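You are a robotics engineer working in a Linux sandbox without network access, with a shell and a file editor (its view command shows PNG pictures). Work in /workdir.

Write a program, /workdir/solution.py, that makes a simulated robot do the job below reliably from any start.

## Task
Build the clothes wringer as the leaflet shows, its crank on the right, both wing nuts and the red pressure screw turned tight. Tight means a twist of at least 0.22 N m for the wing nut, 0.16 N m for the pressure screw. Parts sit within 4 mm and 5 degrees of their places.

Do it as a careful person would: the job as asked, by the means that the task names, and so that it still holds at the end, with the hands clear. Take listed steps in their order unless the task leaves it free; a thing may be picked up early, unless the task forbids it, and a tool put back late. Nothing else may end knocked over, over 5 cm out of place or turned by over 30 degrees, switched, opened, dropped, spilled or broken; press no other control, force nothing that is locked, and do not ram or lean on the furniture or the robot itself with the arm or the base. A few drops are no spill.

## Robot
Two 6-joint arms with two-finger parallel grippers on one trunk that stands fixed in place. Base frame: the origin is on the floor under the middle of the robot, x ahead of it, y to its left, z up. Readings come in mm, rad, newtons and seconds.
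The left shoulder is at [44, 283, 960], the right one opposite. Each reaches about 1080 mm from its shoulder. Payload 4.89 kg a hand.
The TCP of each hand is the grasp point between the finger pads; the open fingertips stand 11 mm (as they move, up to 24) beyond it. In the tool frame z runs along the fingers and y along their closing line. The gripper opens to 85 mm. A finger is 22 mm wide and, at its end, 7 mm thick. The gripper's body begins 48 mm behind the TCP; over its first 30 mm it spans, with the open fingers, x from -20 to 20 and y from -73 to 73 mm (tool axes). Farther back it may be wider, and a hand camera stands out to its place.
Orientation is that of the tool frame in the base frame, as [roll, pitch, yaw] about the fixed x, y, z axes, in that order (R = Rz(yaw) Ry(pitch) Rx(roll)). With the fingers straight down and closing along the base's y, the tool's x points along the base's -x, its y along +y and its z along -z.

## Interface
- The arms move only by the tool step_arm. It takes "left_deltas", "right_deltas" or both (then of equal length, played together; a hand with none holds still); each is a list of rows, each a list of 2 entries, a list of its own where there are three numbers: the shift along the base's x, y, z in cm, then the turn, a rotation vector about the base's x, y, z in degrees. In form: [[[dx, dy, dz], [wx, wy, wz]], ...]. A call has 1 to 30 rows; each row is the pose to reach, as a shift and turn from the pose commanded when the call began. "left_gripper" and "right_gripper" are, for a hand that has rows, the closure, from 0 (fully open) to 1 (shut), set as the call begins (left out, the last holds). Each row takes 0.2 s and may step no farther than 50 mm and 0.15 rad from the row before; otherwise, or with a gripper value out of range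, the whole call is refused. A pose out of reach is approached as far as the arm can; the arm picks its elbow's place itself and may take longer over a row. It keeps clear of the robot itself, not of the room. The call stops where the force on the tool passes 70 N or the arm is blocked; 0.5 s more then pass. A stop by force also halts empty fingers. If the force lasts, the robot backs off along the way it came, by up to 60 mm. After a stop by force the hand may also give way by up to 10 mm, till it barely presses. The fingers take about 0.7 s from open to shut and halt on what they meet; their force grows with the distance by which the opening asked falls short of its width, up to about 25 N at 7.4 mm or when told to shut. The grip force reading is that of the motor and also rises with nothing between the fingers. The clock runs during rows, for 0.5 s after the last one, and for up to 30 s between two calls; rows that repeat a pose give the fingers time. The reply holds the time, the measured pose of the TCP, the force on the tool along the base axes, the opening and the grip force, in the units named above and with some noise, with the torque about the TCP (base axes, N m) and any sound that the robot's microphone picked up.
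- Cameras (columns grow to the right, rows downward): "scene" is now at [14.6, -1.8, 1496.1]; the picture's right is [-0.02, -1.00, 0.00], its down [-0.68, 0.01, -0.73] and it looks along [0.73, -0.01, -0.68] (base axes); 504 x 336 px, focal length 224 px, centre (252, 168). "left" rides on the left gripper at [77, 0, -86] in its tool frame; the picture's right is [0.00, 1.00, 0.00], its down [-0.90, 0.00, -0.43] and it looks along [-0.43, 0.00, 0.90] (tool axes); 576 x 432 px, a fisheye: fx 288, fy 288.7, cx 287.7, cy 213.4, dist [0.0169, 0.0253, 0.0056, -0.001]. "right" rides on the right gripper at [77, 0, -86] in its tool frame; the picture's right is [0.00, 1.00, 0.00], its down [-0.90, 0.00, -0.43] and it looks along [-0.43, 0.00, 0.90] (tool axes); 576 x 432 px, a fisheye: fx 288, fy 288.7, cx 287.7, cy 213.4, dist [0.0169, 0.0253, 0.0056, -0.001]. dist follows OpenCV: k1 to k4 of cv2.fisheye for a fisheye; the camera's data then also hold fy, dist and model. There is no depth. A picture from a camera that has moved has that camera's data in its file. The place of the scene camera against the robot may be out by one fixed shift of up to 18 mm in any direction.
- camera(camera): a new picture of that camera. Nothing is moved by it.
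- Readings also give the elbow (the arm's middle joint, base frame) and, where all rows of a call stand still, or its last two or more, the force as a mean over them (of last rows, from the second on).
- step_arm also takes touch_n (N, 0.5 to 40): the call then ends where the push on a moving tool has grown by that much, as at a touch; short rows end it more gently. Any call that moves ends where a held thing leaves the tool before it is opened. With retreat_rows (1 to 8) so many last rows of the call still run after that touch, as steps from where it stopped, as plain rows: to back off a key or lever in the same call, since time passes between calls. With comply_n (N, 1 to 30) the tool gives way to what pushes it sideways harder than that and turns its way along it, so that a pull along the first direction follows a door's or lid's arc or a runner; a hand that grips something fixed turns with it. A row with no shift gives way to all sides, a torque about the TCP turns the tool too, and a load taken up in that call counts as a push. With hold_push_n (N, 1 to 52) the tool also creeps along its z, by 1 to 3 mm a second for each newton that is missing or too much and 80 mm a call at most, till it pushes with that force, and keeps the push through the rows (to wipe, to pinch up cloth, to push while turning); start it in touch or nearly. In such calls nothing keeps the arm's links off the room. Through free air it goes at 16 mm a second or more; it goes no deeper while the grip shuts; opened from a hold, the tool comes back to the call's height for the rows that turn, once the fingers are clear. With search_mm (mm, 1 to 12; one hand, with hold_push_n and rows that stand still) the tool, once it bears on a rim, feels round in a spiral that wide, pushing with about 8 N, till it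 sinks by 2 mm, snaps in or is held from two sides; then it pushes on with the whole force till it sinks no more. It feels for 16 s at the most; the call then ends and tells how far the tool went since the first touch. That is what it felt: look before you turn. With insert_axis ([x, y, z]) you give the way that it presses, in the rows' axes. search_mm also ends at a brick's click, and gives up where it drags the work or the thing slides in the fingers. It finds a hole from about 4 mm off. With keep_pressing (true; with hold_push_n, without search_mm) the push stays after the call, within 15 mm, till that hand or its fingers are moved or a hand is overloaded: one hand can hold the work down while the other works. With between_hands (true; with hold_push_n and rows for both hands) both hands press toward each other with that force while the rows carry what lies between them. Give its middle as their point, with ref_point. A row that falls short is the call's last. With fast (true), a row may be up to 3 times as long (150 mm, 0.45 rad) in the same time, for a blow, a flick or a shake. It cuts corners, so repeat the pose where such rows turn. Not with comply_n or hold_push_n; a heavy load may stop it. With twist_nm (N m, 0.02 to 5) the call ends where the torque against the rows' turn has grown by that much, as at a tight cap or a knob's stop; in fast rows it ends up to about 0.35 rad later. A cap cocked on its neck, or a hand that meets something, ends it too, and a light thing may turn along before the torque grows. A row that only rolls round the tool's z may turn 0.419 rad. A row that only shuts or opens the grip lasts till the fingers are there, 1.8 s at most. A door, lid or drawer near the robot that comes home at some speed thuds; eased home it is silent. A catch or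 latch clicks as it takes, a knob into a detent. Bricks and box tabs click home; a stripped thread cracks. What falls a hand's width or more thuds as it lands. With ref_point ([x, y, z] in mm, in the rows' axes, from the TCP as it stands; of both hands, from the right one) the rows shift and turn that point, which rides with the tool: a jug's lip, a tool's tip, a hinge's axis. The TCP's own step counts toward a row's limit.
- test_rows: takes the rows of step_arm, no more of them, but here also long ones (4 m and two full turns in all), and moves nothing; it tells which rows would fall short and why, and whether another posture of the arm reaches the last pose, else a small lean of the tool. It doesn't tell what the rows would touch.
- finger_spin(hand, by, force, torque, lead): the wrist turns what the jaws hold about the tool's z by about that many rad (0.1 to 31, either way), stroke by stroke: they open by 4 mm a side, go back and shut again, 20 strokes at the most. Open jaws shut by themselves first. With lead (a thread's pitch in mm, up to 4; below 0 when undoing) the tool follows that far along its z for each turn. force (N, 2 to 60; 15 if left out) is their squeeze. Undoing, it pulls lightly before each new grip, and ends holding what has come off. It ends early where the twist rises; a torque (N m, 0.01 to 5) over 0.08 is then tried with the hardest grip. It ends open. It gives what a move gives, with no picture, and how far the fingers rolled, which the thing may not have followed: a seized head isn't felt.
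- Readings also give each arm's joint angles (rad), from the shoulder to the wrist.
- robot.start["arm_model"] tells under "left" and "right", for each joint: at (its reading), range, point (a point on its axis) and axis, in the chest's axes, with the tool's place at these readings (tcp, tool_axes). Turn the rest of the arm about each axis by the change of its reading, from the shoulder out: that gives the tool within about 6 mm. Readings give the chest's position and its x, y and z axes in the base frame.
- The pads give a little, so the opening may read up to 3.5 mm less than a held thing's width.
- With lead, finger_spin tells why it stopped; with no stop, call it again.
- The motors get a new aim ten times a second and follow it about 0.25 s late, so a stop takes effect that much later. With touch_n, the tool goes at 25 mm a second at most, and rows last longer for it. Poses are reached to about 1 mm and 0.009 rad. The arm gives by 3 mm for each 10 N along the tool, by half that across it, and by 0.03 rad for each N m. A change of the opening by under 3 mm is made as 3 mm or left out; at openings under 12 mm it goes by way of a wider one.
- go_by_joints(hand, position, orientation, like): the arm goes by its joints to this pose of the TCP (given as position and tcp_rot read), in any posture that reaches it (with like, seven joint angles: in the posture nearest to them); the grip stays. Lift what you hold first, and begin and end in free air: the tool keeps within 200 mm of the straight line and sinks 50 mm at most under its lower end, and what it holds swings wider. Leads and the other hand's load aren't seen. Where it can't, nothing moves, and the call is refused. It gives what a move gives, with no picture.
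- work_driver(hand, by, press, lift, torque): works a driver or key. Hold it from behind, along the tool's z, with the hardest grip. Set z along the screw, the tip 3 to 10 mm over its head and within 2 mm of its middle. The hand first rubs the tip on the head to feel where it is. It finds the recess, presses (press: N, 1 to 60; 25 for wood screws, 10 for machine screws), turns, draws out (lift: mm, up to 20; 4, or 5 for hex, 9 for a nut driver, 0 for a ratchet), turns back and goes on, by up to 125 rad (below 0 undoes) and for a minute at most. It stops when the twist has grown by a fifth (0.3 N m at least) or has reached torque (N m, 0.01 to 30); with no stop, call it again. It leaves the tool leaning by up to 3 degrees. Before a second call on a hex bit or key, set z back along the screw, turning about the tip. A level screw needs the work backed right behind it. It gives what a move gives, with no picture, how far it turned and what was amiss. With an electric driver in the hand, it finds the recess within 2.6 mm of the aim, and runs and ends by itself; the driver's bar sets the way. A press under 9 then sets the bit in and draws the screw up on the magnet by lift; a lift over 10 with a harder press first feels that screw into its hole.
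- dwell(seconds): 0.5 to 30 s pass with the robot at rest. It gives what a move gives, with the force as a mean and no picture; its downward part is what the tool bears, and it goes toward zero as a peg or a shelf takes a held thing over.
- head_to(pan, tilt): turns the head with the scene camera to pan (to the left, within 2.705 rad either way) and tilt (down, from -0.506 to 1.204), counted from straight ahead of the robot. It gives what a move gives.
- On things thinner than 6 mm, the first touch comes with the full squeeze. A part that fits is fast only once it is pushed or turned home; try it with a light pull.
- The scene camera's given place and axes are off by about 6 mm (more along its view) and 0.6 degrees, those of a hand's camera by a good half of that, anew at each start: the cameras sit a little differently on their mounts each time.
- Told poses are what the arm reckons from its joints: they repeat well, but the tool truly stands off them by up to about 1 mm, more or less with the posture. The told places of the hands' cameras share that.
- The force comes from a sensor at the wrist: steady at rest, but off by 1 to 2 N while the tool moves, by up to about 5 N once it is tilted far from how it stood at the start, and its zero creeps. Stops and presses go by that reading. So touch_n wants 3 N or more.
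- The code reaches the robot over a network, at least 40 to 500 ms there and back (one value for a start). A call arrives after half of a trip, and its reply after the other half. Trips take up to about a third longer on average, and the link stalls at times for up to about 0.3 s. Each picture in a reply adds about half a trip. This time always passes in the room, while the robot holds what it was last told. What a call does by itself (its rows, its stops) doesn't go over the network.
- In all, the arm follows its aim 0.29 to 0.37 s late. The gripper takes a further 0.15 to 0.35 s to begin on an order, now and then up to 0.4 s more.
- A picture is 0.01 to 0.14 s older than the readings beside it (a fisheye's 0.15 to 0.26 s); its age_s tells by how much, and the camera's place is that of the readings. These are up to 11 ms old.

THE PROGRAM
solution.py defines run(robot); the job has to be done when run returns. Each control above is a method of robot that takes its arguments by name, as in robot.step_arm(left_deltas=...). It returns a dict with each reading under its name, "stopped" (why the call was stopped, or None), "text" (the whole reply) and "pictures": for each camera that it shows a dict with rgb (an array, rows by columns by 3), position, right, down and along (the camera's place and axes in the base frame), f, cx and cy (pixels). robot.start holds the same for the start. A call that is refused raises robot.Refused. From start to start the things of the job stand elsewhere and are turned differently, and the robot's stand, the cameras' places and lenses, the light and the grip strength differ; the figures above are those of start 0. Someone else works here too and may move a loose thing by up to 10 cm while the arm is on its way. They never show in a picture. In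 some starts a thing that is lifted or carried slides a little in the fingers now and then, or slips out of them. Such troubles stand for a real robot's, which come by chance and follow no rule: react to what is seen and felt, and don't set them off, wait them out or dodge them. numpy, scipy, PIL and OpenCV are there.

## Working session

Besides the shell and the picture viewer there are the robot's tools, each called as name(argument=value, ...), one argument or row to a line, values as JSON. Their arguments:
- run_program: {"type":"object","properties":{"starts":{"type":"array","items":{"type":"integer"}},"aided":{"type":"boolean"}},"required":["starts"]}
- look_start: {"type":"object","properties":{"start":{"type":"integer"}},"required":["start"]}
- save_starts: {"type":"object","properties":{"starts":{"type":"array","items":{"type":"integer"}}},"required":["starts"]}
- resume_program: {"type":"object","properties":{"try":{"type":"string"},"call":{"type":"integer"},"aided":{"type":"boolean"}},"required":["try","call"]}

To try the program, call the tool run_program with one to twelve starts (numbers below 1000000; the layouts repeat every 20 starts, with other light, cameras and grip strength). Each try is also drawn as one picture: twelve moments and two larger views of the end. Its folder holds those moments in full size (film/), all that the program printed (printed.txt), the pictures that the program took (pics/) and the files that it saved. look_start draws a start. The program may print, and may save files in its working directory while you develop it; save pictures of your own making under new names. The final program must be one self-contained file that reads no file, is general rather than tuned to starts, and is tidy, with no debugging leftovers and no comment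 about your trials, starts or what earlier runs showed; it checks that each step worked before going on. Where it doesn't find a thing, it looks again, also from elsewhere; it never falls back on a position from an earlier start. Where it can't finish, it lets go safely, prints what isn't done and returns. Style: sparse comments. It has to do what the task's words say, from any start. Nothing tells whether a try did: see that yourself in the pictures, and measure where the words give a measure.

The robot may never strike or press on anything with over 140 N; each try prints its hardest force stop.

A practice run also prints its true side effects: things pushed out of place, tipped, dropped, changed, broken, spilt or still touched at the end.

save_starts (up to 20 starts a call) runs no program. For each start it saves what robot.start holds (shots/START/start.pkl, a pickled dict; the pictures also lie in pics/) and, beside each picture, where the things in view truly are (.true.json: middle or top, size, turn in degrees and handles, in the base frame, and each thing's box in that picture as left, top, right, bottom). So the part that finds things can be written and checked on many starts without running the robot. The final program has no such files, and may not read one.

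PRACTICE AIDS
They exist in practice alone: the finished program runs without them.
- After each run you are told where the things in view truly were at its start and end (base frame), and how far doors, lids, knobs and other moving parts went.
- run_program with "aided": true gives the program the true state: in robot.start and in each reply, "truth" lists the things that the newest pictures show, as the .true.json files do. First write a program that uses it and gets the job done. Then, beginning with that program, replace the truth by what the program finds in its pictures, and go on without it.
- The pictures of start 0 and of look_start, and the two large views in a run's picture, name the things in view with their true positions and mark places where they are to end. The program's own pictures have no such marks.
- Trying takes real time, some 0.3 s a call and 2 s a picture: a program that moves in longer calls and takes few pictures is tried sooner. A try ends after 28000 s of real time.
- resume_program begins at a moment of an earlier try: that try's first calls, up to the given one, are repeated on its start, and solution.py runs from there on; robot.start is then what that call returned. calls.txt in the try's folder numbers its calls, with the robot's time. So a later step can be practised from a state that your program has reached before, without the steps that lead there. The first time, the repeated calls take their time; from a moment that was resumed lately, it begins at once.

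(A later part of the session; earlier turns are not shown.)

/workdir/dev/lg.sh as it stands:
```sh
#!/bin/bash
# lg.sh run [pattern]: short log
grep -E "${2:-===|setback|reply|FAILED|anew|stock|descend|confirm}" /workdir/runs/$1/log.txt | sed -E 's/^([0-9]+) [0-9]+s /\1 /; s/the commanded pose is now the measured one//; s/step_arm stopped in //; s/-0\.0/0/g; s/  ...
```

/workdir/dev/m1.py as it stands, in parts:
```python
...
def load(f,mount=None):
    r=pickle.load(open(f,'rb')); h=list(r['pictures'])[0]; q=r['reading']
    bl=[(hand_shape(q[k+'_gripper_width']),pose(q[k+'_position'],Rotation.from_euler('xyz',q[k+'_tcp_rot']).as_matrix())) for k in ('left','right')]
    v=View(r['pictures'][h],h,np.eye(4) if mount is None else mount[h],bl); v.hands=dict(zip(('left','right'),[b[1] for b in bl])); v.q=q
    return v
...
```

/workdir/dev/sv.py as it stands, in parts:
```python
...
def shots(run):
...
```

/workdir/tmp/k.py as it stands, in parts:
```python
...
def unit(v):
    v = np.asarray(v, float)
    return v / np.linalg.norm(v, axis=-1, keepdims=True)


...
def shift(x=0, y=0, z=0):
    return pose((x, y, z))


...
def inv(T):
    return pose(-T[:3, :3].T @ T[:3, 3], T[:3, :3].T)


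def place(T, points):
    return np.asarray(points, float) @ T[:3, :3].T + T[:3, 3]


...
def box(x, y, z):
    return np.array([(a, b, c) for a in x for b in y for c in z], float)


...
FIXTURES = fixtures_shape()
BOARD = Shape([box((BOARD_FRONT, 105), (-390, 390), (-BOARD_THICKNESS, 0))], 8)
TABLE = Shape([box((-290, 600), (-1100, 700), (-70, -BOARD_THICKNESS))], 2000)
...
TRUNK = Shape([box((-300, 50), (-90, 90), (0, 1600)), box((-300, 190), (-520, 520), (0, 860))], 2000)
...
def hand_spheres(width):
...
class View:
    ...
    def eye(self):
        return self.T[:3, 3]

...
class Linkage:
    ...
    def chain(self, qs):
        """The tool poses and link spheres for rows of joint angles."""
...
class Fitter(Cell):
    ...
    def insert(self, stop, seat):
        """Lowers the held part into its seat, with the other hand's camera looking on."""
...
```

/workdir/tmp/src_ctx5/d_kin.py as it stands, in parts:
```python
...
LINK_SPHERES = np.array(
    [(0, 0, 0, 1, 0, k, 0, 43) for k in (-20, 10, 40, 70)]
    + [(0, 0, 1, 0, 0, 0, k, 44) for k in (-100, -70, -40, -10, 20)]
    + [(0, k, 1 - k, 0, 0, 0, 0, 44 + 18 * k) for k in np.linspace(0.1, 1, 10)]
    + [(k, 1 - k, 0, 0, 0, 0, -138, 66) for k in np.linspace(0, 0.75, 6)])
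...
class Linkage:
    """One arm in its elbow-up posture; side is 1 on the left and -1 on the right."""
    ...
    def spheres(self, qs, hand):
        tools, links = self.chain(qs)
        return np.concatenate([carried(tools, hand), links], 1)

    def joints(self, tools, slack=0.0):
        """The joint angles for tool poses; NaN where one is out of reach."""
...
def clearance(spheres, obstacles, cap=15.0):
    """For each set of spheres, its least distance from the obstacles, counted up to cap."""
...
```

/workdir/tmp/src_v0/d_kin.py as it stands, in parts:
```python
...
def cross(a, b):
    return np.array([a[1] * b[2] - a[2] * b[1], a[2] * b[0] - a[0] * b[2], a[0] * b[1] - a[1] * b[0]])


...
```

```bash
cd /workdir; cat tmp/s4.py | cut -c1-250; sed -n '/^class Shape/,$p' src/a_geom.py; free -m | head -2; cat /sys/fs/cgroup/memory.max /sys/fs/cgroup/memory.events /sys/fs/cgroup/memory.peak 2>&1 | tr '\n' ' '; ls runs/021_start21/pics | head -5
```

```text
import sys,time; sys.path[:0]=['/workdir/dev','/workdir/tmp']
from ds import *; from s3 import err,KN
for n in map(int,sys.argv[1:]):
    D,F,vs=calibrated(n); G=pickle.load(open(f'tmp/gt{n}.pkl','rb')); B=F@shift(z=-1.2); known=[(FRAME,F)]; t0=time.time(); line=[]; l2=[]; out=[]
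    for ks in ((CRANK,ROLLER),(PAN,),(SPRING,),(BAR,FEED),(SCREW,),(BRASS,BRASS),(WOOD,WOOD),(NUT,NUT)):
        R=identify(ks,vs[:12],B,known)
        for k,(sc,T) in zip(ks,R):
            e=err(k,T,G); line.append(k.name[:2]+' %.2f'%sc+('/%.0f,%.0f'%e if e[0]>4 or e[1]>8 else ''))
            if not k.long:
                c=place(T,k.painted.middle); ws=[v for v in vs[12:] if v.d['tag'][1]==k.name and np.linalg.norm(np.subtract(v.d['tag'][2],c))<30]
                if ws and n not in (0,1,3,5,8,11):
                    sc,T=examine(k,c,0,ws,B,known+[(FIXTURES,B)]); e=err(k,T,G); l2.append(k.name[:2]+' %.2f'%sc+('/%.0f,%.0f'%e if e[0]>1.5 or e[1]>5 else ''))
            out.append((k.name,T))
        known+=[(k.shape,r[1]) for k,r in zip(ks,R)]
    pickle.dump(out,open(f'tmp/found{n}.pkl','wb'))
    print(n,round(time.time()-t0),' '.join(line),'||',' '.join(l2),flush=True)
class Shape:
    """A union of convex solids, with points along its edges; rims are circles drawn on its faces."""

    def __init__(self, solids, step, rims=()):
        self.corners = np.vstack(solids)
        self.low, self.high = np.array([s.min(0) for s in solids]), np.array([s.max(0) for s in solids])
        self.middle = (self.low.min(0) + self.high.max(0)) / 2
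        self.half = (self.high.max(0) - self.low.min(0)) / 2
        planes, edges = [], []
        for solid in solids:
            hull = ConvexHull(solid)
            planes.append(np.unique(hull.equations.round(5), axis=0))
            for i, (corners, neighbours) in enumerate(zip(hull.simplices, hull.neighbors)):
                for k, j in enumerate(neighbours):
                    n, m = hull.equations[[i, j], :3]
                    if i < j and n @ m < 0.9995:
                        a, b = solid[np.delete(corners, k)]
                        count = max(1, round(np.linalg.norm(b - a) / step))
                        share = np.linalg.norm(b - a) / step / count
                        edges += [np.r_[a + (b - a) * (s + 0.5) / count, unit(b - a), n, m, share]
                                  for s in range(count)]
        self.planes = np.vstack(planes)
        self.first = np.cumsum([0] + [len(p) for p in planes[:-1]])
        edges = np.array(edges)
        p, n, m = edges[:, :3], edges[:, 6:9], edges[:, 9:12]
        square = lambda a, b: unit(a - b * (a * b).sum(1, keepdims=True))
        seam = ((self.distance(p + 0.3 * square(m, n) - 0.05 * n) < 0)
                & (self.distance(p + 0.3 * square(m, n) + 0.05 * n) > 0))
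        seam |= ((self.distance(p + 0.3 * square(n, m) - 0.05 * m) < 0)
                 & (self.distance(p + 0.3 * square(n, m) + 0.05 * m) > 0))
        edges = [edges[~seam & (self.distance(p) > -0.02)]]
        for x, y, z, radius, up in rims:
            count = max(10, round(2 * np.pi * radius / min(step, 2)))
            for a in np.arange(count) * 2 * np.pi / count:
                out = np.array([np.cos(a), np.sin(a), 0])
                edges.append(np.r_[(x, y, z) + radius * out, np.cross(EZ, out), up * EZ, up * EZ, 1][None])
        edges = np.vstack(edges)
        self.points, self.tangents, self.left, self.right = (edges[:, k:k + 3] for k in (0, 3, 6, 9))
        self.shares = edges[:, 12]
        bend = (self.left * self.right).sum(1)
        self.sharp = (bend < 0.8) | (bend > 0.9999)

    def distance(self, points):
        """A lower bound of the distance to the shape, below zero inside it."""
        d = points @ self.planes[:, :3].T + self.planes[:, 3]
        return np.maximum.reduceat(d, self.first, axis=1).min(1)

    def gap(self, points):
        """As distance, but exact at the corners of boxes."""
        d = np.maximum.reduceat(points @ self.planes[:, :3].T + self.planes[:, 3], self.first, axis=1)
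        beyond = np.maximum(np.maximum(self.low - points[:, None], points[:, None] - self.high), 0)
        return np.where(d > 0, np.maximum(d, np.sqrt((beyond * beyond).sum(2))), d).min(1)

    @cached_property
    def spheres(self):
        step = 4 + self.half.max() / 25
        axes = [np.linspace(-h + step / 3, h - step / 3, int(2 * h / step) + 1) for h in self.half]
        points = self.middle + box(*axes)
        points = points[self.gap(points) < step / 3]
        return np.c_[points, np.full(len(points), step / 2)]

    def blocks(self, eye, points, through=False):
        """Whether the shape lies on the line from the eye to each point (or on its extension)."""
        start = self.planes[:, :3] @ eye + self.planes[:, 3] + 0.05
        rate = (points - eye) @ self.planes[:, :3].T
        rate[np.abs(rate) < 1e-9] = 1e-9
        t = -start / rate
        enter = np.maximum.reduceat(np.where(rate < 0, t, 0), self.first, axis=1)
        leave = np.minimum.reduceat(np.where(rate > 0, t, 1e3 if through else 1), self.first, axis=1)
        return (enter < leave).any(1)

    def seen_edges(self, eye):
        sight = eye - self.points
        a, b = (sight * self.left).sum(1) > 0, (sight * self.right).sum(1) > 0
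        index = np.flatnonzero((a != b) | (a & self.sharp))
        return index[~self.blocks(eye, self.points[index])]
               total        used        free      shared  buff/cache   available
Mem:            3984         313        3713          13         162        3670
cat: /sys/fs/cgroup/memory.max: No such file or directory cat: /sys/fs/cgroup/memory.events: No such file or directory cat: /sys/fs/cgroup/memory.peak: No such file or directory 000_left.json
000_left.png
000_right.json
000_right.png
000_scene.json
```

```bash
cd /workdir; for s in 20 26 30 31 33; do echo "S$s"; dev/lg.sh 021_start$s 'setback|reply|FAILED|lost' 130 | grep -v "asked" ; done
```

```text
S20
193   reply row 5 (right hand): the arm was blocked (forearm on something outside);  ()
193 setback stopped in row 5 (right hand): the arm was blocked (forearm on something outside);  T193:(-8 -33 81)/-90.0 193:(-140 3
S26
215   reply row 4 (right hand): the arm was blocked (forearm on something outside);  ()
215 setback stopped in row 4 (right hand): the arm was blocked (forearm on something outside);  T215:(3 28 138)/91.0 215:(-84 275 
235   reply row 2 (right hand): the arm was blocked (forearm on something outside);  ()
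235 setback stopped in row 2 (right hand): the arm was blocked (forearm on something outside);  T235:(6 31 154)/91.0 235:(-84 276 
631 setback the part does not go in T631:(10 -17 225)/-90.0
634 setback there is no way to take the top bar T634:(10 -15 248)/-90.0
635 setback there is no way to take the top bar T635:(10 -15 248)/-90.0
636 setback there is no way to take the top bar T636:(10 -15 248)/-90.0
637 setback there is no way to take the top bar T637:(10 -15 248)/-90.0
638 setback there is no way to take the top bar T638:(10 -15 248)/-90.0
639 setback there is no way to take the top bar T639:(10 -15 248)/-90.0
639 FAILED the top bar could not be put in
S30
196   reply row 5 (right hand): the arm was blocked (forearm on something outside);  ()
196 setback stopped in row 5 (right hand): the arm was blocked (forearm on something outside);  T196:(-12 -33 89)/-90.0 196:(-83 2
227   reply row 5 (right hand): the arm was blocked (forearm on something outside);  ()
227 setback stopped in row 5 (right hand): the arm was blocked (forearm on something outside);  T227:(-10 -31 83)/-90.0 227:(-81 2
430   reply row 5 (left hand): the held thing left the tool;  ()
430 setback the part slipped out of the fingers T430:(-88 199 18)/0.0
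431 lost top bar (-94.9 195.5 69.4)
698 setback the fingers missed the part T698:(-237 -80 -4)/-152.0
714 setback the fingers missed the part T714:(-237 -79 -4)/-150.0
802 setback the wing nut jams before it is home T802:(-9 113 211)/31.0 802:(18 -107 216)/4.0
840 setback the wing nut jams before it is home T840:(-9 112 211)/31.0 840:(18 -107 216)/174.0
875 setback the wing nut jams before it is home T875:(18 -108 215)/91.0
907 setback the wing nut jams before it is home T907:(-9 112 211)/32.0 907:(18 -108 215)/0.0
944 setback the wing nut jams before it is home T944:(-9 112 211)/33.0 944:(18 -108 215)/159.0
944 FAILED the wing nut could not be put in
S31
164   reply row 5 (right hand): the arm was blocked (forearm on something outside);  ()
164 setback stopped in row 5 (right hand): the arm was blocked (forearm on something outside);  T164:(-6 -32 86)/-90.0 164:(-85 27
184   reply row 5 (right hand): the arm was blocked (forearm on something outside);  ()
184 setback stopped in row 5 (right hand): the arm was blocked (forearm on something outside);  T184:(-4 -32 86)/-90.0 184:(-84 27
360   reply row 4 (right hand): the held thing left the tool;  ()
360 setback the part slipped out of the fingers T360:(-81 -272 12)/1.0
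361 lost leaf spring (-64.7 -241.2 166.6)
516 setback the wing nut jams before it is home T516:(-12 112 216)/-73.0 516:(-182 -72 6)/166.0
561   reply row 5 (left hand): the held thing left the tool;  ()
563 setback the part slipped out of the fingers T563:(-12 112 214)/41.0 563:(-182 -73 6)/166.0
760 setback the wing nut jams before it is home T760:(-11 111 210)/50.0 760:(17 -109 216)/7.0
791 setback the wing nut jams before it is home T791:(-11 111 210)/50.0 791:(17 -109 216)/-49.0
831 setback the wing nut jams before it is home T831:(-11 111 210)/50.0 831:(17 -109 216)/174.0
881   reply row 8 (right hand): the held thing left the tool;  ()
883 setback the part slipped out of the fingers T883:(-11 111 210)/50.0 883:(18 -109 214)/-8.0
897   reply row 10 (right hand): the held thing left the tool;  ()
899 setback the part slipped out of the fingers T899:(-11 111 210)/50.0 899:(18 -109 214)/-12.0
929 setback the wing nut jams before it is home T929:(-11 111 210)/50.0 929:(18 -109 214)/-60.0
960 setback the wing nut jams before it is home T960:(-11 110 210)/50.0 960:(18 -110 214)/-155.0
960 FAILED the wing nut could not be put in
S33
175   reply row 4 (right hand): the arm was blocked (forearm on something outside);  ()
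175 setback stopped in row 4 (right hand): the arm was blocked (forearm on something outside);  T175:(-6 -32 93)/-90.0 175:(-86 27
492   reply row 14 (left hand): the held thing left the tool;  ()
494 setback the part slipped out of the fingers T494:(-14 111 212)/-43.0 494:(-190 -65 4)/-23.0
535   reply row 5 (left hand): the held thing left the tool;  ()
537 setback the part slipped out of the fingers T537:(-14 111 211)/160.0 537:(-190 -65 4)/-23.0
580   reply row 6 (left hand): the held thing left the tool;  ()
582 setback the part slipped out of the fingers T582:(-14 111 210)/110.0 582:(-190 -65 4)/-23.0
602   reply row 5 (left hand): the held thing left the tool;  ()
604 setback the part slipped out of the fingers T604:(-14 111 210)/118.0 604:(-190 -65 4)/-23.0
726   reply row 4 (left hand): the held thing left the tool;  ()
728 setback the part slipped out of the fingers T728:(-15 111 210)/119.0 728:(-190 -65 4)/-23.0
810   reply row 4 (left hand): the held thing left the tool;  ()
812 setback the part slipped out of the fingers T812:(-20 113 210)/75.0 812:(-190 -65 4)/-23.0
832   reply row 6 (left hand): the held thing left the tool;  ()
834 setback the part slipped out of the fingers T834:(-24 112 210)/77.0 834:(-190 -65 4)/-23.0
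834 FAILED the wing nut could not be put in
```

```bash
cd /workdir; awk '$1>=160 && $1<=215' runs/021_start20/log.txt | cut -c1-150; echo; awk '$1>=180 && $1<=260' runs/021_start26/log.txt | cut -c1-150; cat dev/sv.py | cut -c1-200
```

```text
161 421s confirm 0.52 140.86 (1.5 1.1) (0.5 0.4 -1.2 -0.6 0.9 -0.1) #14
161 421s === step 3 crank roller
166 436s close crank roller 1.32 (0.6 0.4)
166 436s plan crank roller seat (0.5 right 8.0)
168 443s pregrasp 0.60 217.30 (0.6 0.2 0.5 -0.1 0.7 -0.1) #15
174 455s grip 37.80 38 (-0.1 -2.4 0.9)
176 457s measure 0.75 85.35 (-0.2 0.7 0.6 0.5 0.8 0.1) (0.2 0.2 0.3) #16
177 460s plan crank roller seat (0.3 right 7.6)
181 472s frame 0.55 1005.15 (0.6 0.7 -0.2 -0.0 0.0 0.2)
181 472s measure 0.52 233.03 (0.1 -0.1 0.8 0.7 0.2 0.0) (0.3 0.2 0.2) 0.56 288.82 (0.6 1.3 0.5 0.0 0.0 0.0) #17
187 486s measure 0.60 502.40 (-0.1 0.0 -0.4 -2.6 -0.2 -0.1) (0.3 0.2 0.2) 0.50 365.83 (0.3 0.6 -0.1 0.0 0.0 -0.0) #18
191 496s   leg False (0.5 -0.3 67.8) (0.2 -0.5 0.4)
192 498s   leg False (0.3 -0.5 32.9) (-0.5 -0.2 0.0)
193 502s   reply step_arm stopped in row 5 (right hand): the arm was blocked (forearm on something outside); the commanded pose is now the measured on
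193 502s setback stopped in row 5 (right hand): the arm was blocked (forearm on something outside); the commanded pose is now the measured one T193:(-
196 507s plan crank roller seat (0.1 right 71.5)
201 525s frame 0.55 1025.15 (1.0 1.0 0.1 -0.0 0.0 0.2)
201 525s measure 0.50 233.22 (-0.1 0.3 0.8 -0.4 -0.2 0.1) (0.3 0.2 0.2) 0.56 290.19 (1.2 1.7 0.7 0.0 0.0 0.0) #19
207 540s measure 0.59 478.98 (-0.1 -0.6 -0.8 -2.3 -0.2 -0.1) (0.3 0.2 0.2) 0.51 369.62 (0.3 0.8 -0.1 -0.0 0.0 -0.0) #20
211 549s   leg False (0.3 -0.1 67.8) (0.0 -0.1 0.2)
212 552s   leg False (-0.3 -0.1 32.9) (-0.4 -0.2 0.5)
213 555s   leg False (0.2 0.6 0.7) (0.3 -0.3 4.2)
213 555s descend -0.34

183 392s confirm 0.56 325.46 (1.6 2.2) (0.3 -0.6 -1.5 -0.5 -1.0 -1.9) #15
183 392s === step 3 crank roller
188 406s close crank roller 1.47 (1.2 179.9)
188 406s plan crank roller seat (0.4 right 13.5)
190 413s pregrasp 0.63 220.66 (0.7 0.1 -0.4 -0.5 1.1 0.1) #16
196 425s grip 37.20 38 (-2.6 0.9 -0.4)
198 427s measure 0.53 122.07 (-1.1 0.1 0.8 0.1 0.8 0.2) (0.2 0.2 0.4) #17
199 429s plan crank roller seat (0.3 right 10.7)
203 442s frame 0.52 1025.65 (0.5 0.1 0.2 0.0 0.0 0.3)
203 442s measure 0.44 277.40 (-1.8 0.3 -0.1 -1.8 -0.1 -0.3) (0.3 0.2 0.2) 0.50 396.02 (1.0 0.2 0.1 0.0 0.0 0.1) #18
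209 460s measure 0.43 505.85 (-0.1 -0.3 0.1 0.4 -0.2 0.2) (0.3 0.2 0.2) 0.46 492.34 (0.8 0.1 0.4 0.0 0.0 0.1) #19
213 469s   leg False (0.1 -0.2 68.1) (0.5 0.1 0.0)
214 472s   leg False (0.2 -0.4 32.7) (0.7 -0.4 -0.4)
215 474s   reply step_arm stopped in row 4 (right hand): the arm was blocked (forearm on something outside); the commanded pose is now the measured on
215 474s setback stopped in row 4 (right hand): the arm was blocked (forearm on something outside); the commanded pose is now the measured one T215:(3
218 479s plan crank roller seat (0.1 right 71.5)
223 495s frame 0.52 997.24 (1.8 1.1 -0.0 -0.0 -0.1 0.2)
223 495s measure 0.44 266.01 (0.3 0.1 -0.6 -1.7 0.3 -0.2) (0.3 0.2 0.2) 0.49 399.71 (2.0 1.0 0.7 -0.0 0.0 0.1) #20
229 508s measure 0.42 515.18 (0.0 0.1 0.3 -1.6 -0.0 -0.0) (0.3 0.2 0.2) 0.46 488.21 (2.0 1.2 0.3 -0.0 0.0 0.2) #21
233 518s   leg False (-0.5 -0.5 67.6) (-0.5 0.0 0.1)
234 521s   leg False (-0.8 -0.3 40.9) (-0.1 -0.8 -1.0)
235 522s   reply step_arm stopped in row 2 (right hand): the arm was blocked (forearm on something outside); the commanded pose is now the measured on
235 522s setback stopped in row 2 (right hand): the arm was blocked (forearm on something outside); the commanded pose is now the measured one T235:(6
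238 527s plan crank roller hand (2.7 right 72.4)
243 544s measure 0.54 256.82 (-0.4 -0.4 -0.1 -0.5 -0.3 0.1) (0.2 0.2 0.4) #22
249 556s grip 37.60 38 (2.3 0.9 -3.5)
253 560s measure 0.59 311.41 (-0.4 -0.8 0.5 -1.1 -0.2 -0.1) (0.2 0.3 0.2) #23
255 569s plan crank roller seat (0.2 left 60.3)
259 579s frame 0.56 1026.38 (3.2 2.6 -0.3 0.0 -0.0 0.3)
# sv.py run shot[:c] ...  overlay of logged fits (":c" crops round the part)
import sys; sys.path[:0]=['/workdir/dev']
from ds import *; import dv,tool
KN={k.name:k for k in LEAFLET+[STAND]}
def shots(run):
    S=pickle.load(open(f'/workdir/runs/{run}/shots.pkl','rb'))
    for s in S:
        vs=[]
        for d in s['views']:
            v=View.__new__(View); vars(v).update(d); v.rgb=cv2.imdecode(d['rgb'],1); v.likely=None
            v.blockers=[(hand_shape(round(v.width) if k==0 else 85),T) for k,(_,T) in enumerate(d['blockers'])]; vs.append(v)
        s['views']=vs; s['bodies']=[(KN[n].shape,T) for n,T in s['bodies']]
    return S
def full(v,items,sc=1.0):
    im=tool.gam(cv2.resize(v.rgb[...,::-1],None,fx=sc,fy=sc,interpolation=cv2.INTER_CUBIC))
    for sh,T in items:
        for p in v.edges_of(sh,T,[o for o in items if o[1] is not T])[2]: cv2.circle(im,tuple(np.round(((p+.5)*sc-.5)*16).astype(int)),10,(255,0,255),-1,cv2.LINE_AA,4)
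    return im
if __name__=='__main__':
    S=shots(sys.argv[1]); ims=[]
    for a in sys.argv[2:]:
        k,*o=a.split(':'); s=S[int(k)]
        for v in s['views']: ims.append(dv.overlay(v,s['bodies'],300,pad=30,dots='n' not in o[0]) if o else full(v,s['bodies'],0.9))
    cv2.imwrite('/workdir/tmp/a.png',tool.grid(ims,3 if max(i.shape[1] for i in ims)>400 else 5))
```

```bash
cd /workdir; python3 dev/sv.py 021_start26 16 19; cp tmp/a.png tmp/b.png; python3 dev/sv.py 021_start20 18
```

```text
(no output)
```

View /workdir/tmp/b.png

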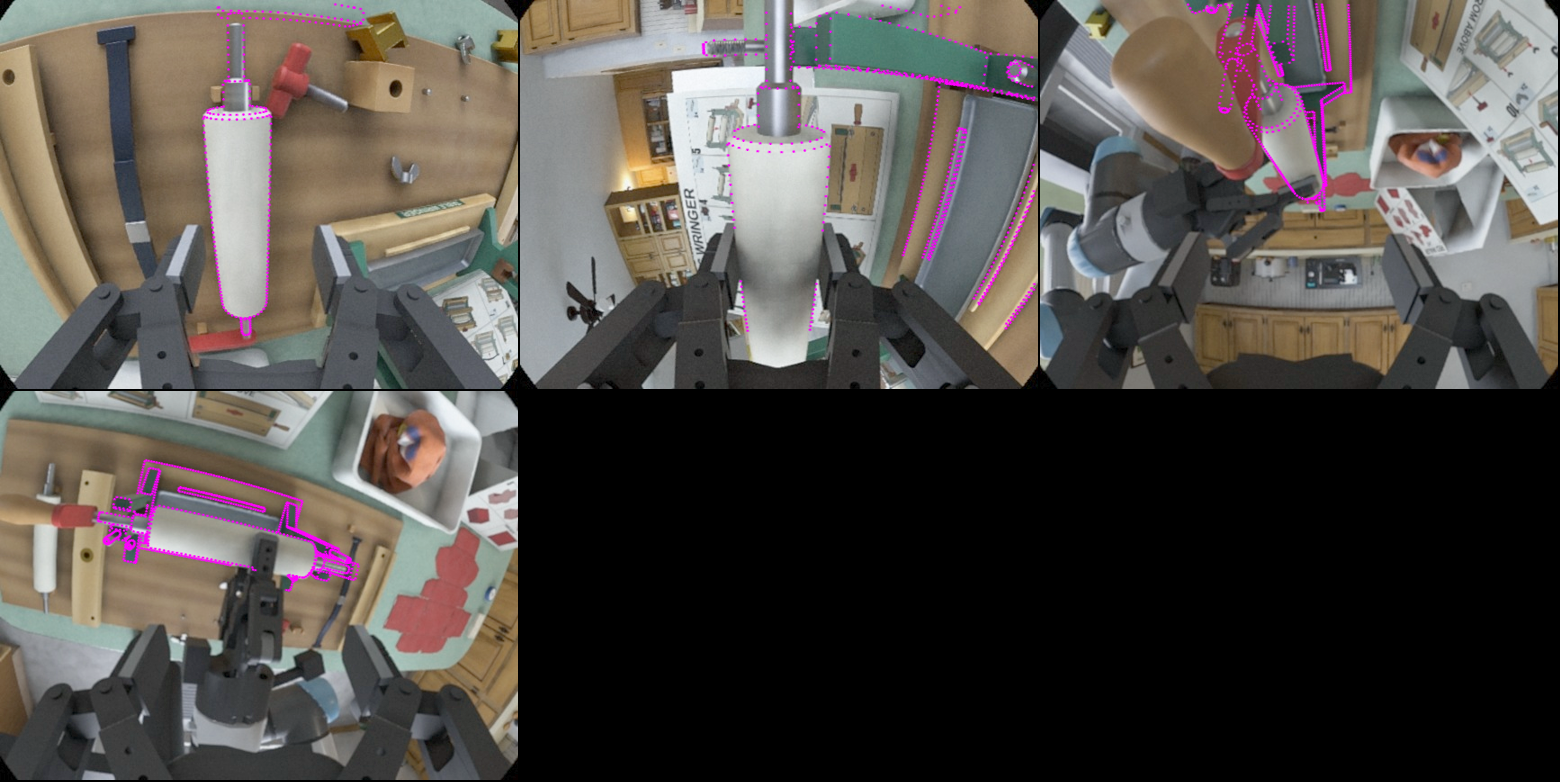

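```bash
cd /workdir; sed -n '/^LINK_SPHERES/,/^def strain/p' src/d_kin.py; cat > tmp/t6.py <<'E'
import sys; sys.path[:0]=['/workdir/dev']
from sv import *
for run,call,drop in (('20',187,80),('20',207,101),('26',209,82),('26',229,65),('30',190,72),('31',158,75),('33',169,68)):
    S=shots('021_start'+run); L=[l for l in open(f'/workdir/runs/021_start{run}/log.txt') if 'measure' in l and abs(int(l.split()[0])-call)<4]
    s=S[int(L[-1].split('#')[1])]; v=s['views'][0]; B=pickle.load(open(f'/workdir/runs/021_start{run}/states.pkl','rb'))[0]['board']
    lk=Linkage(-1,np.array([60,-420,960.])); T=shift(z=-drop)@v.tool; q=lk.joints(T,0.2); sp=lk.spheres(q,hand_spheres(38))[0]
    n=len(LINK_SPHERES); loc=place(inv(B),sp[:,:3]); low=loc[:,2]-sp[:,3]; c=clearance(sp[:,None],[(TABLE,B),(BOARD,B),(FIXTURES,B),(TRUNK,np.eye(4))],99)
    k=np.argsort(c)[:2]; print(run,v.name,q,[(int(i),loc[i].round(0).tolist(),sp[i,3],c[i].round(0)) for i in k],len(sp),n)
E
python3 tmp/t6.py | sed 's/np.float64//g'
```

```text
LINK_SPHERES = np.array(
    [(0, 0, 0, 1, 0, k, 0, 43) for k in (-20, 10, 40, 70)]
    + [(0, 0, 1, 0, 0, 0, k, 44) for k in (-100, -70, -40, -10, 20)]
    + [(0, k, 1 - k, 0, 0, 0, 0, 44 + 18 * k) for k in np.linspace(0.1, 1, 10)]
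    + [(k, 1 - k, 0, 0, 0, 0, -138, 66) for k in np.linspace(0, 0.75, 6)])


def dot(a, b):
    return (a * b).sum(-1)


class Linkage:
    """One arm in its elbow-up posture; side is 1 on the left and -1 on the right."""

    def __init__(self, side, root):
        self.side, self.root = side, root

    def chain(self, qs):
        """The tool poses and link spheres for rows of joint angles."""
        s, q = self.side, np.reshape(qs, (-1, 6)).T[..., None]
        out, across = np.cos(q[0]) * EX - s * np.sin(q[0]) * EY, s * np.sin(q[0]) * EX + np.cos(q[0]) * EY
        way = lambda angle: np.sin(angle) * out + np.cos(angle) * EZ
        elbow = self.root + UPPER_ARM * way(q[1])
        wrist = elbow + FOREARM * way(q[1] + q[2])
        link = way(q[1] + q[2] - q[3] + np.pi / 2)
        z = np.sin(q[4]) * np.cross(across, link) - s * np.cos(q[4]) * across
        x = -np.cos(q[5]) * link + s * np.sin(q[5]) * np.cross(z, link)
        bend = wrist - s * WRIST_SIDE * across
        head = bend + WRIST_LINK * link
        tools = np.tile(np.eye(4), (len(z), 1, 1))
        tools[:, :3] = np.stack([x, np.cross(z, x), z, head + HAND * z], 2)
        centres = LINK_SPHERES[:, :7] @ np.stack([self.root + 0 * z, elbow, wrist, bend, head, link, s * across], 1)
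        return tools, np.dstack([centres, np.tile(LINK_SPHERES[:, 7], (len(z), 1))])

    def spheres(self, qs, hand):
        tools, links = self.chain(qs)
        return np.concatenate([carried(tools, hand), links], 1)

    def joints(self, tools, slack=0.0):
        """The joint angles for tool poses; NaN where one is out of reach."""
        s, tools = self.side, np.asarray(tools)
        x, z = tools[..., :3, 0], tools[..., :3, 2]
        head = tools[..., :3, 3] - HAND * z - self.root
        radius2 = head[..., 0] ** 2 + head[..., 1] ** 2 - WRIST_SIDE ** 2
        azimuth = np.arctan2(head[..., 1], head[..., 0]) + s * np.arctan2(WRIST_SIDE, np.sqrt(np.abs(radius2)))
        out = np.stack([np.cos(azimuth), np.sin(azimuth), 0 * azimuth], -1)
        across = out[..., [1, 0, 2]] * (-1, 1, 0)
        link = unit(np.cross(z, across) + 1e-9)
        r, h = dot(head - WRIST_LINK * link, out), head[..., 2] - WRIST_LINK * link[..., 2]
        cosine = np.clip((r * r + h * h - UPPER_ARM ** 2 - FOREARM ** 2) / (2 * UPPER_ARM * FOREARM), -1, 1)
        elbow = np.arccos(cosine)
        shoulder = np.arctan2(r, h) - np.arctan2(FOREARM * np.sin(elbow), UPPER_ARM + FOREARM * cosine)
        pitch = shoulder + elbow + np.pi / 2 - np.arctan2(dot(link, out), link[..., 2])
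        q = np.stack([-s * azimuth, shoulder, elbow, (pitch + 1.3) % (2 * np.pi) - 1.3,
                      np.arccos(np.clip(-s * dot(z, across), -1, 1)),
                      np.arctan2(s * dot(x, np.cross(z, link)), -dot(x, link))], -1)
        fine = np.all((q > JOINT_LOW - slack) & (q < JOINT_HIGH + slack), -1) & (radius2 > 1e4)
        return np.where(fine[..., None], q, np.nan)

    def along(self, tools, slack=0.0):
        """The joint angles for a run of nearby poses, or None unless the arm passes through all of them."""
        qs = self.joints(tools, slack)
        return None if np.isnan(qs).any() or np.abs(np.diff(qs, axis=0)).max(initial=0) > 1 else qs


def strain(q):
20 right [0.44 1.08 1.42 3.7  2.01 1.72] [(196, [-219.0, -142.0, 97.0], (44.0), (20.0)), (195, [-232.0, -115.0, 97.0], (44.0), (24.0))] 214 25
20 right [0.43 1.09 1.42 3.66 1.98 1.75] [(196, [-219.0, -146.0, 91.0], (44.0), (17.0)), (195, [-232.0, -119.0, 91.0], (44.0), (19.0))] 214 25
26 right [ 0.41  1.1   1.39  3.71  1.94 -1.44] [(195, [-233.0, -125.0, 93.0], (44.0), (21.0)), (196, [-222.0, -153.0, 93.0], (44.0), (22.0))] 214 25
26 right [ 0.41  1.08  1.39  3.72  1.93 -1.44] [(195, [-231.0, -124.0, 103.0], (44.0), (29.0)), (196, [-220.0, -152.0, 103.0], (44.0), (29.0))] 214 25
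30 right [0.48 1.34 0.76 3.27 2.01 1.75] [(195, [-230.0, -141.0, 113.0], (44.0), (38.0)), (196, [-216.0, -168.0, 113.0], (44.0), (43.0))] 214 25
31 right [0.43 1.27 0.92 3.38 1.96 1.73] [(196, [-220.0, -150.0, 107.0], (44.0), (32.0)), (195, [-232.0, -123.0, 107.0], (44.0), (33.0))] 214 25
33 right [0.42 1.14 1.19 3.53 1.97 1.72] [(196, [-221.0, -147.0, 113.0], (44.0), (37.0)), (195, [-234.0, -120.0, 113.0], (44.0), (39.0))] 214 25
```

```bash
cd /workdir; python3 - <<'E'
import cv2,glob,sys,os
sys.path.insert(0,'.'); import tool
S=[]
for r,k in (('20',18),('31',None)):
    print(sorted(os.listdir(f'runs/021_start{r}/film')))
print([l.strip() for l in open('runs/021_start33/calls.txt')][165:178])
import re
fs=sorted(glob.glob('runs/021_start33/pics/*.png')); print(len(fs),fs[40:44])
E
awk '$1>=160 && $1<=200' runs/021_start33/log.txt | grep -E "leg|measure|descend|plan|frame" | cut -c1-140;  awk '$1>=185 && $1<=260' runs/021_start30/log.txt | grep -E "leg|descend|plan|frame|reply" | cut -c1-100
```

```text
['00_0s.png', '01_59s.png', '02_121s.png', '03_204s.png', '04_342s.png', '05_543s.png', '06_857s.png', '07_1091s.png', '08_1348s.png', '09_1659s.png', '10_2052s.png', '11_2418s.png']
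['00_0s.png', '01_53s.png', '02_136s.png', '03_223s.png', '04_349s.png', '05_564s.png', '06_876s.png', '07_1098s.png', '08_1363s.png', '09_1678s.png', '10_2177s.png', '11_2655s.png']
['166 391.5 s camera', '167 391.9 s camera', '168 397.0 s step_arm', '169 397.3 s camera', '170 400.9 s step_arm', '171 402.3 s step_arm', '172 403.6 s step_arm', '173 406.6 s step_arm', '174 409.6 s step_arm', '175 412.6 s step_arm', '176 413.8 s step_arm', '177 416.2 s step_arm', '178 417.9 s step_arm']
146 ['runs/021_start33/pics/134_left.png', 'runs/021_start33/pics/136_left.png', 'runs/021_start33/pics/145_left.png', 'runs/021_start33/pics/149_left.png']
163 384s frame 0.51 1296.59 (-0.1 -0.6 -0.1 -0.1 -0.0 0.3)
163 384s measure 0.52 236.97 (0.0 0.5 0.9 0.5 -0.1 -0.1) (0.3 0.2 0.2) 0.50 309.96 (0.2 -0.1 0.1 0.0 -0.0 0.0) #17
169 397s measure 0.53 476.51 (-0.2 0.4 0.2 0.8 -0.0 -0.0) (0.3 0.2 0.2) 0.50 344.55 (0.0 -0.0 0.1 -0.0 -0.0 0.0) #18
173 407s   leg False (-0.5 -0.2 67.0) (2.0 -0.9 0.6)
174 410s   leg False (-0.1 -0.4 32.6) (-0.2 0.1 0.5)
175 413s   reply step_arm stopped in row 4 (right hand): the arm was blocked (forearm on something outside); the commanded pose is now the m
175 413s setback stopped in row 4 (right hand): the arm was blocked (forearm on something outside); the commanded pose is now the measured o
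178 418s plan crank roller seat (0.3 right 70.0)
183 434s frame 0.52 1445.64 (0.3 -0.0 0.3 -0.1 0.0 0.1)
183 434s measure 0.52 233.64 (0.1 -0.1 -0.3 0.1 -0.4 -0.1) (0.3 0.2 0.2) 0.52 318.10 (0.6 0.0 0.2 -0.0 -0.0 0.1) #19
189 449s measure 0.56 511.83 (0.1 0.0 -0.3 -1.0 0.3 0.2) (0.3 0.2 0.2) 0.50 392.91 (0.2 0.0 -0.2 -0.0 -0.0 -0.1) #20
193 461s   leg False (-0.2 0.3 67.8) (-0.9 0.3 0.9)
194 464s   leg False (-0.4 0.4 32.1) (-0.2 0.3 1.4)
195 466s   leg False (-0.3 0.1 1.5) (1.4 0.9 4.6)
195 466s descend 0.01
194 495s   leg False (0.6 -0.2 67.9) (-0.1 0.3 0.6)
195 498s   leg False (-0.2 -0.3 32.9) (-0.4 0.3 0.6)
196 502s   reply step_arm stopped in row 5 (right hand): the arm was blocked (forearm on something o
199 508s plan crank roller seat (0.6 right 69.3)
204 525s frame 0.56 1140.08 (2.9 0.3 0.2 -0.2 0.0 -0.4)
210 547s frame anew 0.58 (2.5 1.3 0.1 -0.1 -0.0 -0.6)
211 551s plan crank roller seat (0.9 right 0.1)
215 565s frame 0.56 1096.27 (0.4 -0.9 0.4 -0.1 -0.0 0.2)
225 592s   leg False (0.3 0.1 67.9) (0.1 -0.2 0.7)
226 595s   leg False (0.3 0.0 33.1) (0.1 0.0 0.6)
227 598s   reply step_arm stopped in row 5 (right hand): the arm was blocked (forearm on something o
230 605s plan crank roller hand (1.7 right 71.6)
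247 652s plan crank roller seat (0.1 left 39.7)
251 664s frame 0.62 869.01 (2.5 1.2 0.3 0.0 0.0 -0.0)
257 688s frame anew 0.61 (2.8 0.2 1.0 0.0 -0.0 0.1)
258 693s plan crank roller seat (0.3 left 0.1)
```

View /workdir/tmp/a.png

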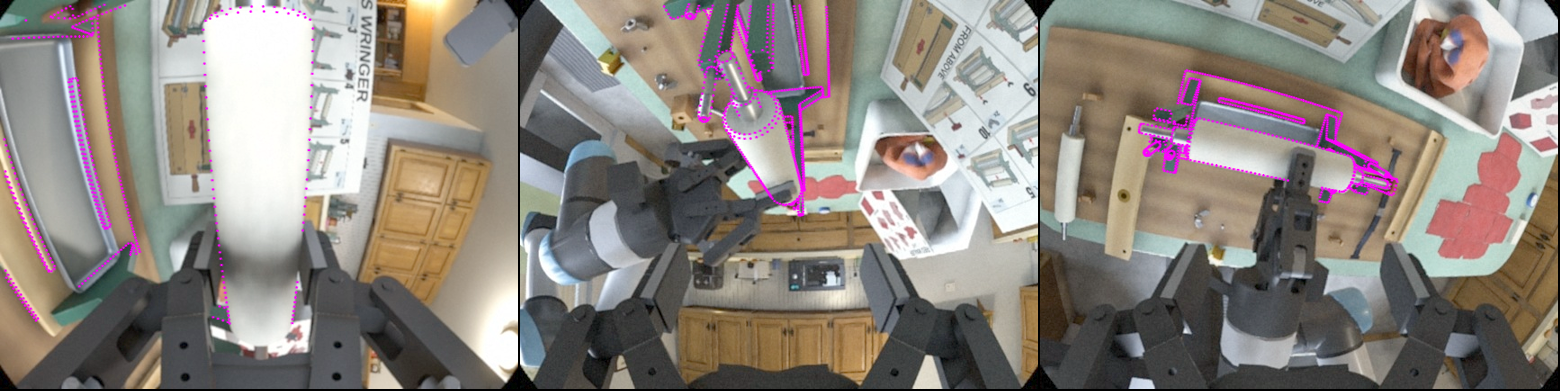

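```bash
cd /workdir; cat > tmp/t6.py <<'E'
import sys; sys.path[:0]=['/workdir/dev']
from sv import *
blk=box(np.linspace(-195,-165,7),np.linspace(-125,-95,7),[39])
for run,call,drop,tag in (('20',187,101,'X'),('20',207,101,'ok'),('26',209,101,'X'),('26',229,61,'contact'),('30',190,101,'X'),('30',221,101,'X'),('31',158,101,'X'),('33',169,101,'X'),('33',189,101,'ok')):
    S=shots('021_start'+run); L=[l for l in open(f'/workdir/runs/021_start{run}/log.txt') if 'measure' in l and abs(int(l.split()[0])-call)<4]
    s=S[int(L[-1].split('#')[1])]; v=s['views'][0]; B=pickle.load(open(f'/workdir/runs/021_start{run}/states.pkl','rb'))[0]['board']
    lk=Linkage(-1,np.array([60,-420,960.])); T=shift(z=-drop)@v.tool; q=lk.joints(T,0.2); sp=lk.chain(q)[1][0]
    wrist=(sp[7,:3]*2+sp[8,:3])/3; ac=unit(sp[8,:3]-sp[7,:3]); al=unit(wrist-sp[18,:3]); P=place(B,blk)-wrist; loc=np.c_[P@al,P@ac,P@np.cross(al,ac)]
    d=np.linalg.norm(loc,axis=1); c=clearance(sp[:,None],[(TABLE,B),(BOARD,B),(FIXTURES,B)],99); k=c.argmin()
    print(run,tag,'wrist',place(inv(B),wrist).round(),'near',loc[d.argmin()].round(),d.min().round(),'radial',np.hypot(loc[:,0],loc[:,2]).min().round(),'model',k,c[k].round(),place(inv(B),sp[0,:3]).round())
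E
python3 tmp/t6.py
```

```text
20 X wrist [-215. -151.   76.] near [ 47. -15.  -2.] 49.0 radial 47.0 model 7 2.0 [-279.  -33.   57.]
20 ok wrist [-215. -155.   91.] near [ 60. -19.   6.] 64.0 radial 61.0 model 7 17.0 [-279.  -37.   73.]
26 X wrist [-218. -162.   74.] near [ 49. -25.  -8.] 56.0 radial 50.0 model 6 7.0 [-276.  -41.   55.]
26 contact wrist [-216. -161.  107.] near [ 74. -25.  17.] 80.0 radial 76.0 model 6 33.0 [-274.  -40.   88.]
30 X wrist [-212. -177.   84.] near [ 55. -39.  18.] 70.0 radial 58.0 model 6 14.0 [-278.  -60.   65.]
30 X wrist [-209. -173.   73.] near [ 47. -37.  12.] 61.0 radial 49.0 model 6 4.0 [-276.  -57.   54.]
31 X wrist [-216. -159.   81.] near [ 52. -23.  14.] 58.0 radial 53.0 model 7 10.0 [-278.  -40.   62.]
33 X wrist [-217. -157.   80.] near [ 53. -20.   5.] 57.0 radial 53.0 model 7 9.0 [-279.  -37.   62.]
33 ok wrist [-215. -164.  124.] near [ 83. -27.  39.] 96.0 radial 92.0 model 6 48.0 [-279.  -45.  107.]
```

```bash
cd /workdir; cat > dev/tl.py <<'E'
# tl.py run from to : compact tightening log
import sys,re
out=[]
for l in open(f'/workdir/runs/{sys.argv[1]}/log.txt'):
    w=l.replace('(',' ').replace(')',' ').split()
    if not w or not w[0].isdigit() or not int(sys.argv[2])<=int(w[0])<=int(sys.argv[3]): continue
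    f=lambda a:'%.0f,%.0f,%.0f'%tuple(round(float(x))+0.0 for x in a)
    if w[2]=='shut': out.append('\n%s w%s F%s t%s'%(w[0],w[3],f(w[4:7]),w[7]))
    elif w[2]=='turn': out.append(' | %s%.0f F%s t%s'%('!' if w[3]=='True' else '',float(w[4]),f(w[5:8]),w[8])+(' z%.1f'%float(w[9]) if len(sys.argv)>4 else ''))
    elif w[2] in('swing','wings','confirm','setback','descend','===') or 'anew' in l: out.append('\n'+' '.join(l.split()[2:]).replace('-0.0','0')[:110])
print(''.join(out).replace('t0.','t.').replace('t-0.','t-.'))
E
python3 dev/tl.py 021_start33 430 610 z | cut -c1-200
```

```text
430 w37.60 F0,0,0 t-.00 | 30 F0,0,0 t-.00 z25.0 | 60 F-2,0,0 t-.06 z24.7
435 w14.80 F0,0,0 t-.00 | 90 F-1,0,0 t-.05 z24.5
439 w37.60 F0,0,0 t-.01 | 90 F0,1,0 t-.05 z24.8
443 w14.80 F0,-1,0 t-.00 | 90 F0,1,1 t-.06 z25.0
447 w38.00 F0,0,0 t-.03 | 90 F0,1,3 t-.08 z24.7
451 w14.80 F0,1,0 t-.00 | 90 F1,-1,0 t-.05 z24.4
455 w38.00 F0,0,0 t-.03 | 90 F2,2,2 t-.07 z25.0
459 w14.80 F1,-2,0 t-.01 | 90 F-3,-2,0 t-.06 z25.1
463 w38.00 F1,0,1 t.01 | 90 F-4,1,0 t-.04 z24.6
467 w14.80 F0,0,0 t-.01 | 90 F4,2,0 t-.05 z24.4
471 w37.20 F0,0,0 t-.02 | 90 F-4,1,0 t-.08 z24.8
475 w37.20 F0,0,0 t.02 | 90 F0,1,0 t-.02 z24.5
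479 w14.40 F2,-2,0 t-.02 | 90 F-3,-2,3 t-.01 z25.3
483 w37.20 F0,0,0 t.03 | 90 F0,-1,0 t-.02 z24.6
487 w14.40 F-2,2,0 t.04 | 90 F3,4,0 t-.01 z24.8
491 w37.20 F0,0,0 t.03
setback the part slipped out of the fingers T494:(-14 111 212)/-43.0 494:(-190 -65 4)/-23.0
swing 1.23 left 15.00 (-330.0 90.0)
wings 0.52 280.69 (-0.7 1.0 -6.2 0.5 -0.9 138.3) #53 T499:(-14 111 212)/-43.0 499:(-190 -65 4)/-23.0
502 w14.80 F0,1,0 t-.00 | 18 F-1,0,0 t.01 z25.8
506 w37.60 F0,-1,0 t.01 | 30 F1,2,0 t-.05 z25.1 | 60 F0,-2,0 t-.04 z24.6
511 w14.80 F-1,1,0 t.03 | 30 F0,3,0 t-.03 z24.7 | 30 F1,-2,0 t-.02 z24.6 | 30 F0,-3,0 t-.05 z24.5
517 w37.60 F0,0,0 t.02 | 90 F0,5,2 t-.05 z24.6
521 w14.80 F-2,2,0 t.00 | 30 F0,2,0 t-.07 z24.7 | 60 F5,-1,0 t-.07 z24.6
526 w38.00 F-1,0,0 t.00 | 90 F2,-2,2 t-.03 z24.9
530 w14.80 F-2,2,0 t.02 | 90 F1,1,3 t-.06 z24.9
534 w37.20 F0,0,0 t-.02
setback the part slipped out of the fingers T537:(-14 111 211)/160.0 537:(-190 -65 4)/-23.0
swing 1.23 left 15.00 (-330.0 90.0)
wings 0.46 252.62 (0.1 0.6 -7.8 -0.1 -0.7 160.0) #54 T542:(-14 111 211)/160.0 542:(-190 -65 4)/-23.0
545 w14.80 F-1,0,0 t-.02 | 30 F-1,0,0 t-.01 z24.3 | 10 F-2,-1,0 t-.00 z24.3
550 w38.00 F0,0,0 t-.00 | !8 F0,0,0 t-.05 z25.6 | 5 F0,1,1 t.05 z25.6 | !4 F0,-1,0 t-.12 z25.6 | 5 F0,0,1 t.08 z25.6 | !1 F1,0,0 t-.18 z25.6 | 5 F1,0,1 t.17 z25.5 | !4 F0,0,1 t-.25 z25.5 | 5 F2,-1,1 t
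563 w37.60 F-1,2,0 t.01 | !1 F1,0,0 t.01 z25.3 | 5 F1,-1,0 t.17 z25.3 | !0 F1,0,0 t-.01 z25.3 | 5 F1,0,0 t.29 z25.2 | 5 F1,-1,0 t.21 z25.1 | !0 F0,0,0 t-.01 z25.1 | 5 F1,-1,0 t.18 z24.9 | !0 F1,0,0 t-
setback the part slipped out of the fingers T582:(-14 111 210)/110.0 582:(-190 -65 4)/-23.0
swing 1.23 left 15.00 (-330.0 90.0)
wings 0.51 262.44 (0.0 0.7 -8.0 0.3 -0.2 110.5) #55 T587:(-14 111 210)/110.0 587:(-190 -65 4)/-23.0
590 w37.60 F-1,3,0 t-.08 | !2 F0,0,0 t-.10 z24.9 | 5 F0,1,0 t.06 z24.9 | !2 F0,0,0 t-.19 z24.9 | 5 F0,0,0 t.17 z24.9 | !2 F0,1,-1 t-.26 z24.9 | 5 F1,-1,0 t.08 z24.9 | !1 F1,0,0 t-.30 z24.9 | 5 F0,1,0 
setback the part slipped out of the fingers T604:(-14 111 210)/118.0 604:(-190 -65 4)/-23.0
swing 1.23 left 15.00 (-330.0 90.0)
wings 0.52 274.27 (-0.4 0.9 -7.7 0.3 -0.5 118.9) #56 T609:(-14 111 210)/118.0 609:(-190 -65 4)/-23.0
```

```bash
cd /workdir; awk '$1>=462 && $1<=493 {printf "%s:%.1f ", $1, $2-p} {p=$2}' runs/021_start33/calls.txt; echo; python3 dev/tl.py 021_start33 385 430 | cut -c1-150; python3 dev/tl.py 021_start30 730 805 | cut -c1-260
```

```text
462:2.8 463:1.5 464:6.2 465:1.9 466:2.7 467:2.2 468:4.5 469:1.8 470:2.8 471:2.2 472:4.1 473:2.4 474:2.8 475:2.5 476:5.0 477:1.5 478:2.7 479:1.7 480:4.6 481:2.1 482:2.7 483:2.2 484:3.6 485:1.6 486:2.7 487:1.9 488:3.8 489:1.7 490:2.7 491:2.2 492:4.2 493:2.1 

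descend -1.74
confirm 0.49 126.78 (2.3 0.6) (-1.0 1.6 -1.4 0.6 0.1 -0.1) #51
swing 1.23 left 15.00 (-330.0 90.0)
wings 0.48 287.77 (-0.1 0.5 -1.9 0 -0.9 106.0) #52 T417:(-14 111 216)/105.0 417:(-190 -65 4)/-23.0
420 w37.60 F-1,3,0 t-.02 | 30 F0,0,0 t-.03 | 46 F-1,1,0 t-.03
425 w14.80 F2,-2,0 t.01 | 30 F0,-1,0 t.02 | 60 F-2,0,0 t-.04
430 w37.60 F0,0,0 t-.00

descend -1.63
confirm 0.52 256.71 (2.1 1.7) (0.2 -0.6 -2.1 -1.7 0 0.3) #70
swing 1.25 right 60.00 (-292.5 90.0)
wings 0.44 298.44 (0.8 -0.5 -0.9 -0.1 0.0 89.7) #71 T773:(-9 113 211)/31.0 773:(18 -107 216)/90.0
776 w37.70 F1,2,0 t.02 | !23 F1,-1,0 t.27
780 w14.80 F-1,1,1 t.00 | 30 F-1,-2,1 t.11 | !14 F-1,-2,1 t.13 | 5 F-2,0,2 t.27 | 5 F1,0,1 t.25 | 5 F1,0,2 t.35 | 5 F1,2,1 t.39
frame anew 0.61 (-0.1 -0.3 0 0 0 -0.1)
wings 0.52 284.91 (0.8 -0.6 -1.0 0.2 0.3 3.9) #72 T802:(-9 113 211)/31.0 802:(18 -107 216)/4.0
setback the wing nut jams before it is home T802:(-9 113 211)/31.0 802:(18 -107 216)/4.0
swing 1.25 right 60.00 (-292.5 90.0)
```

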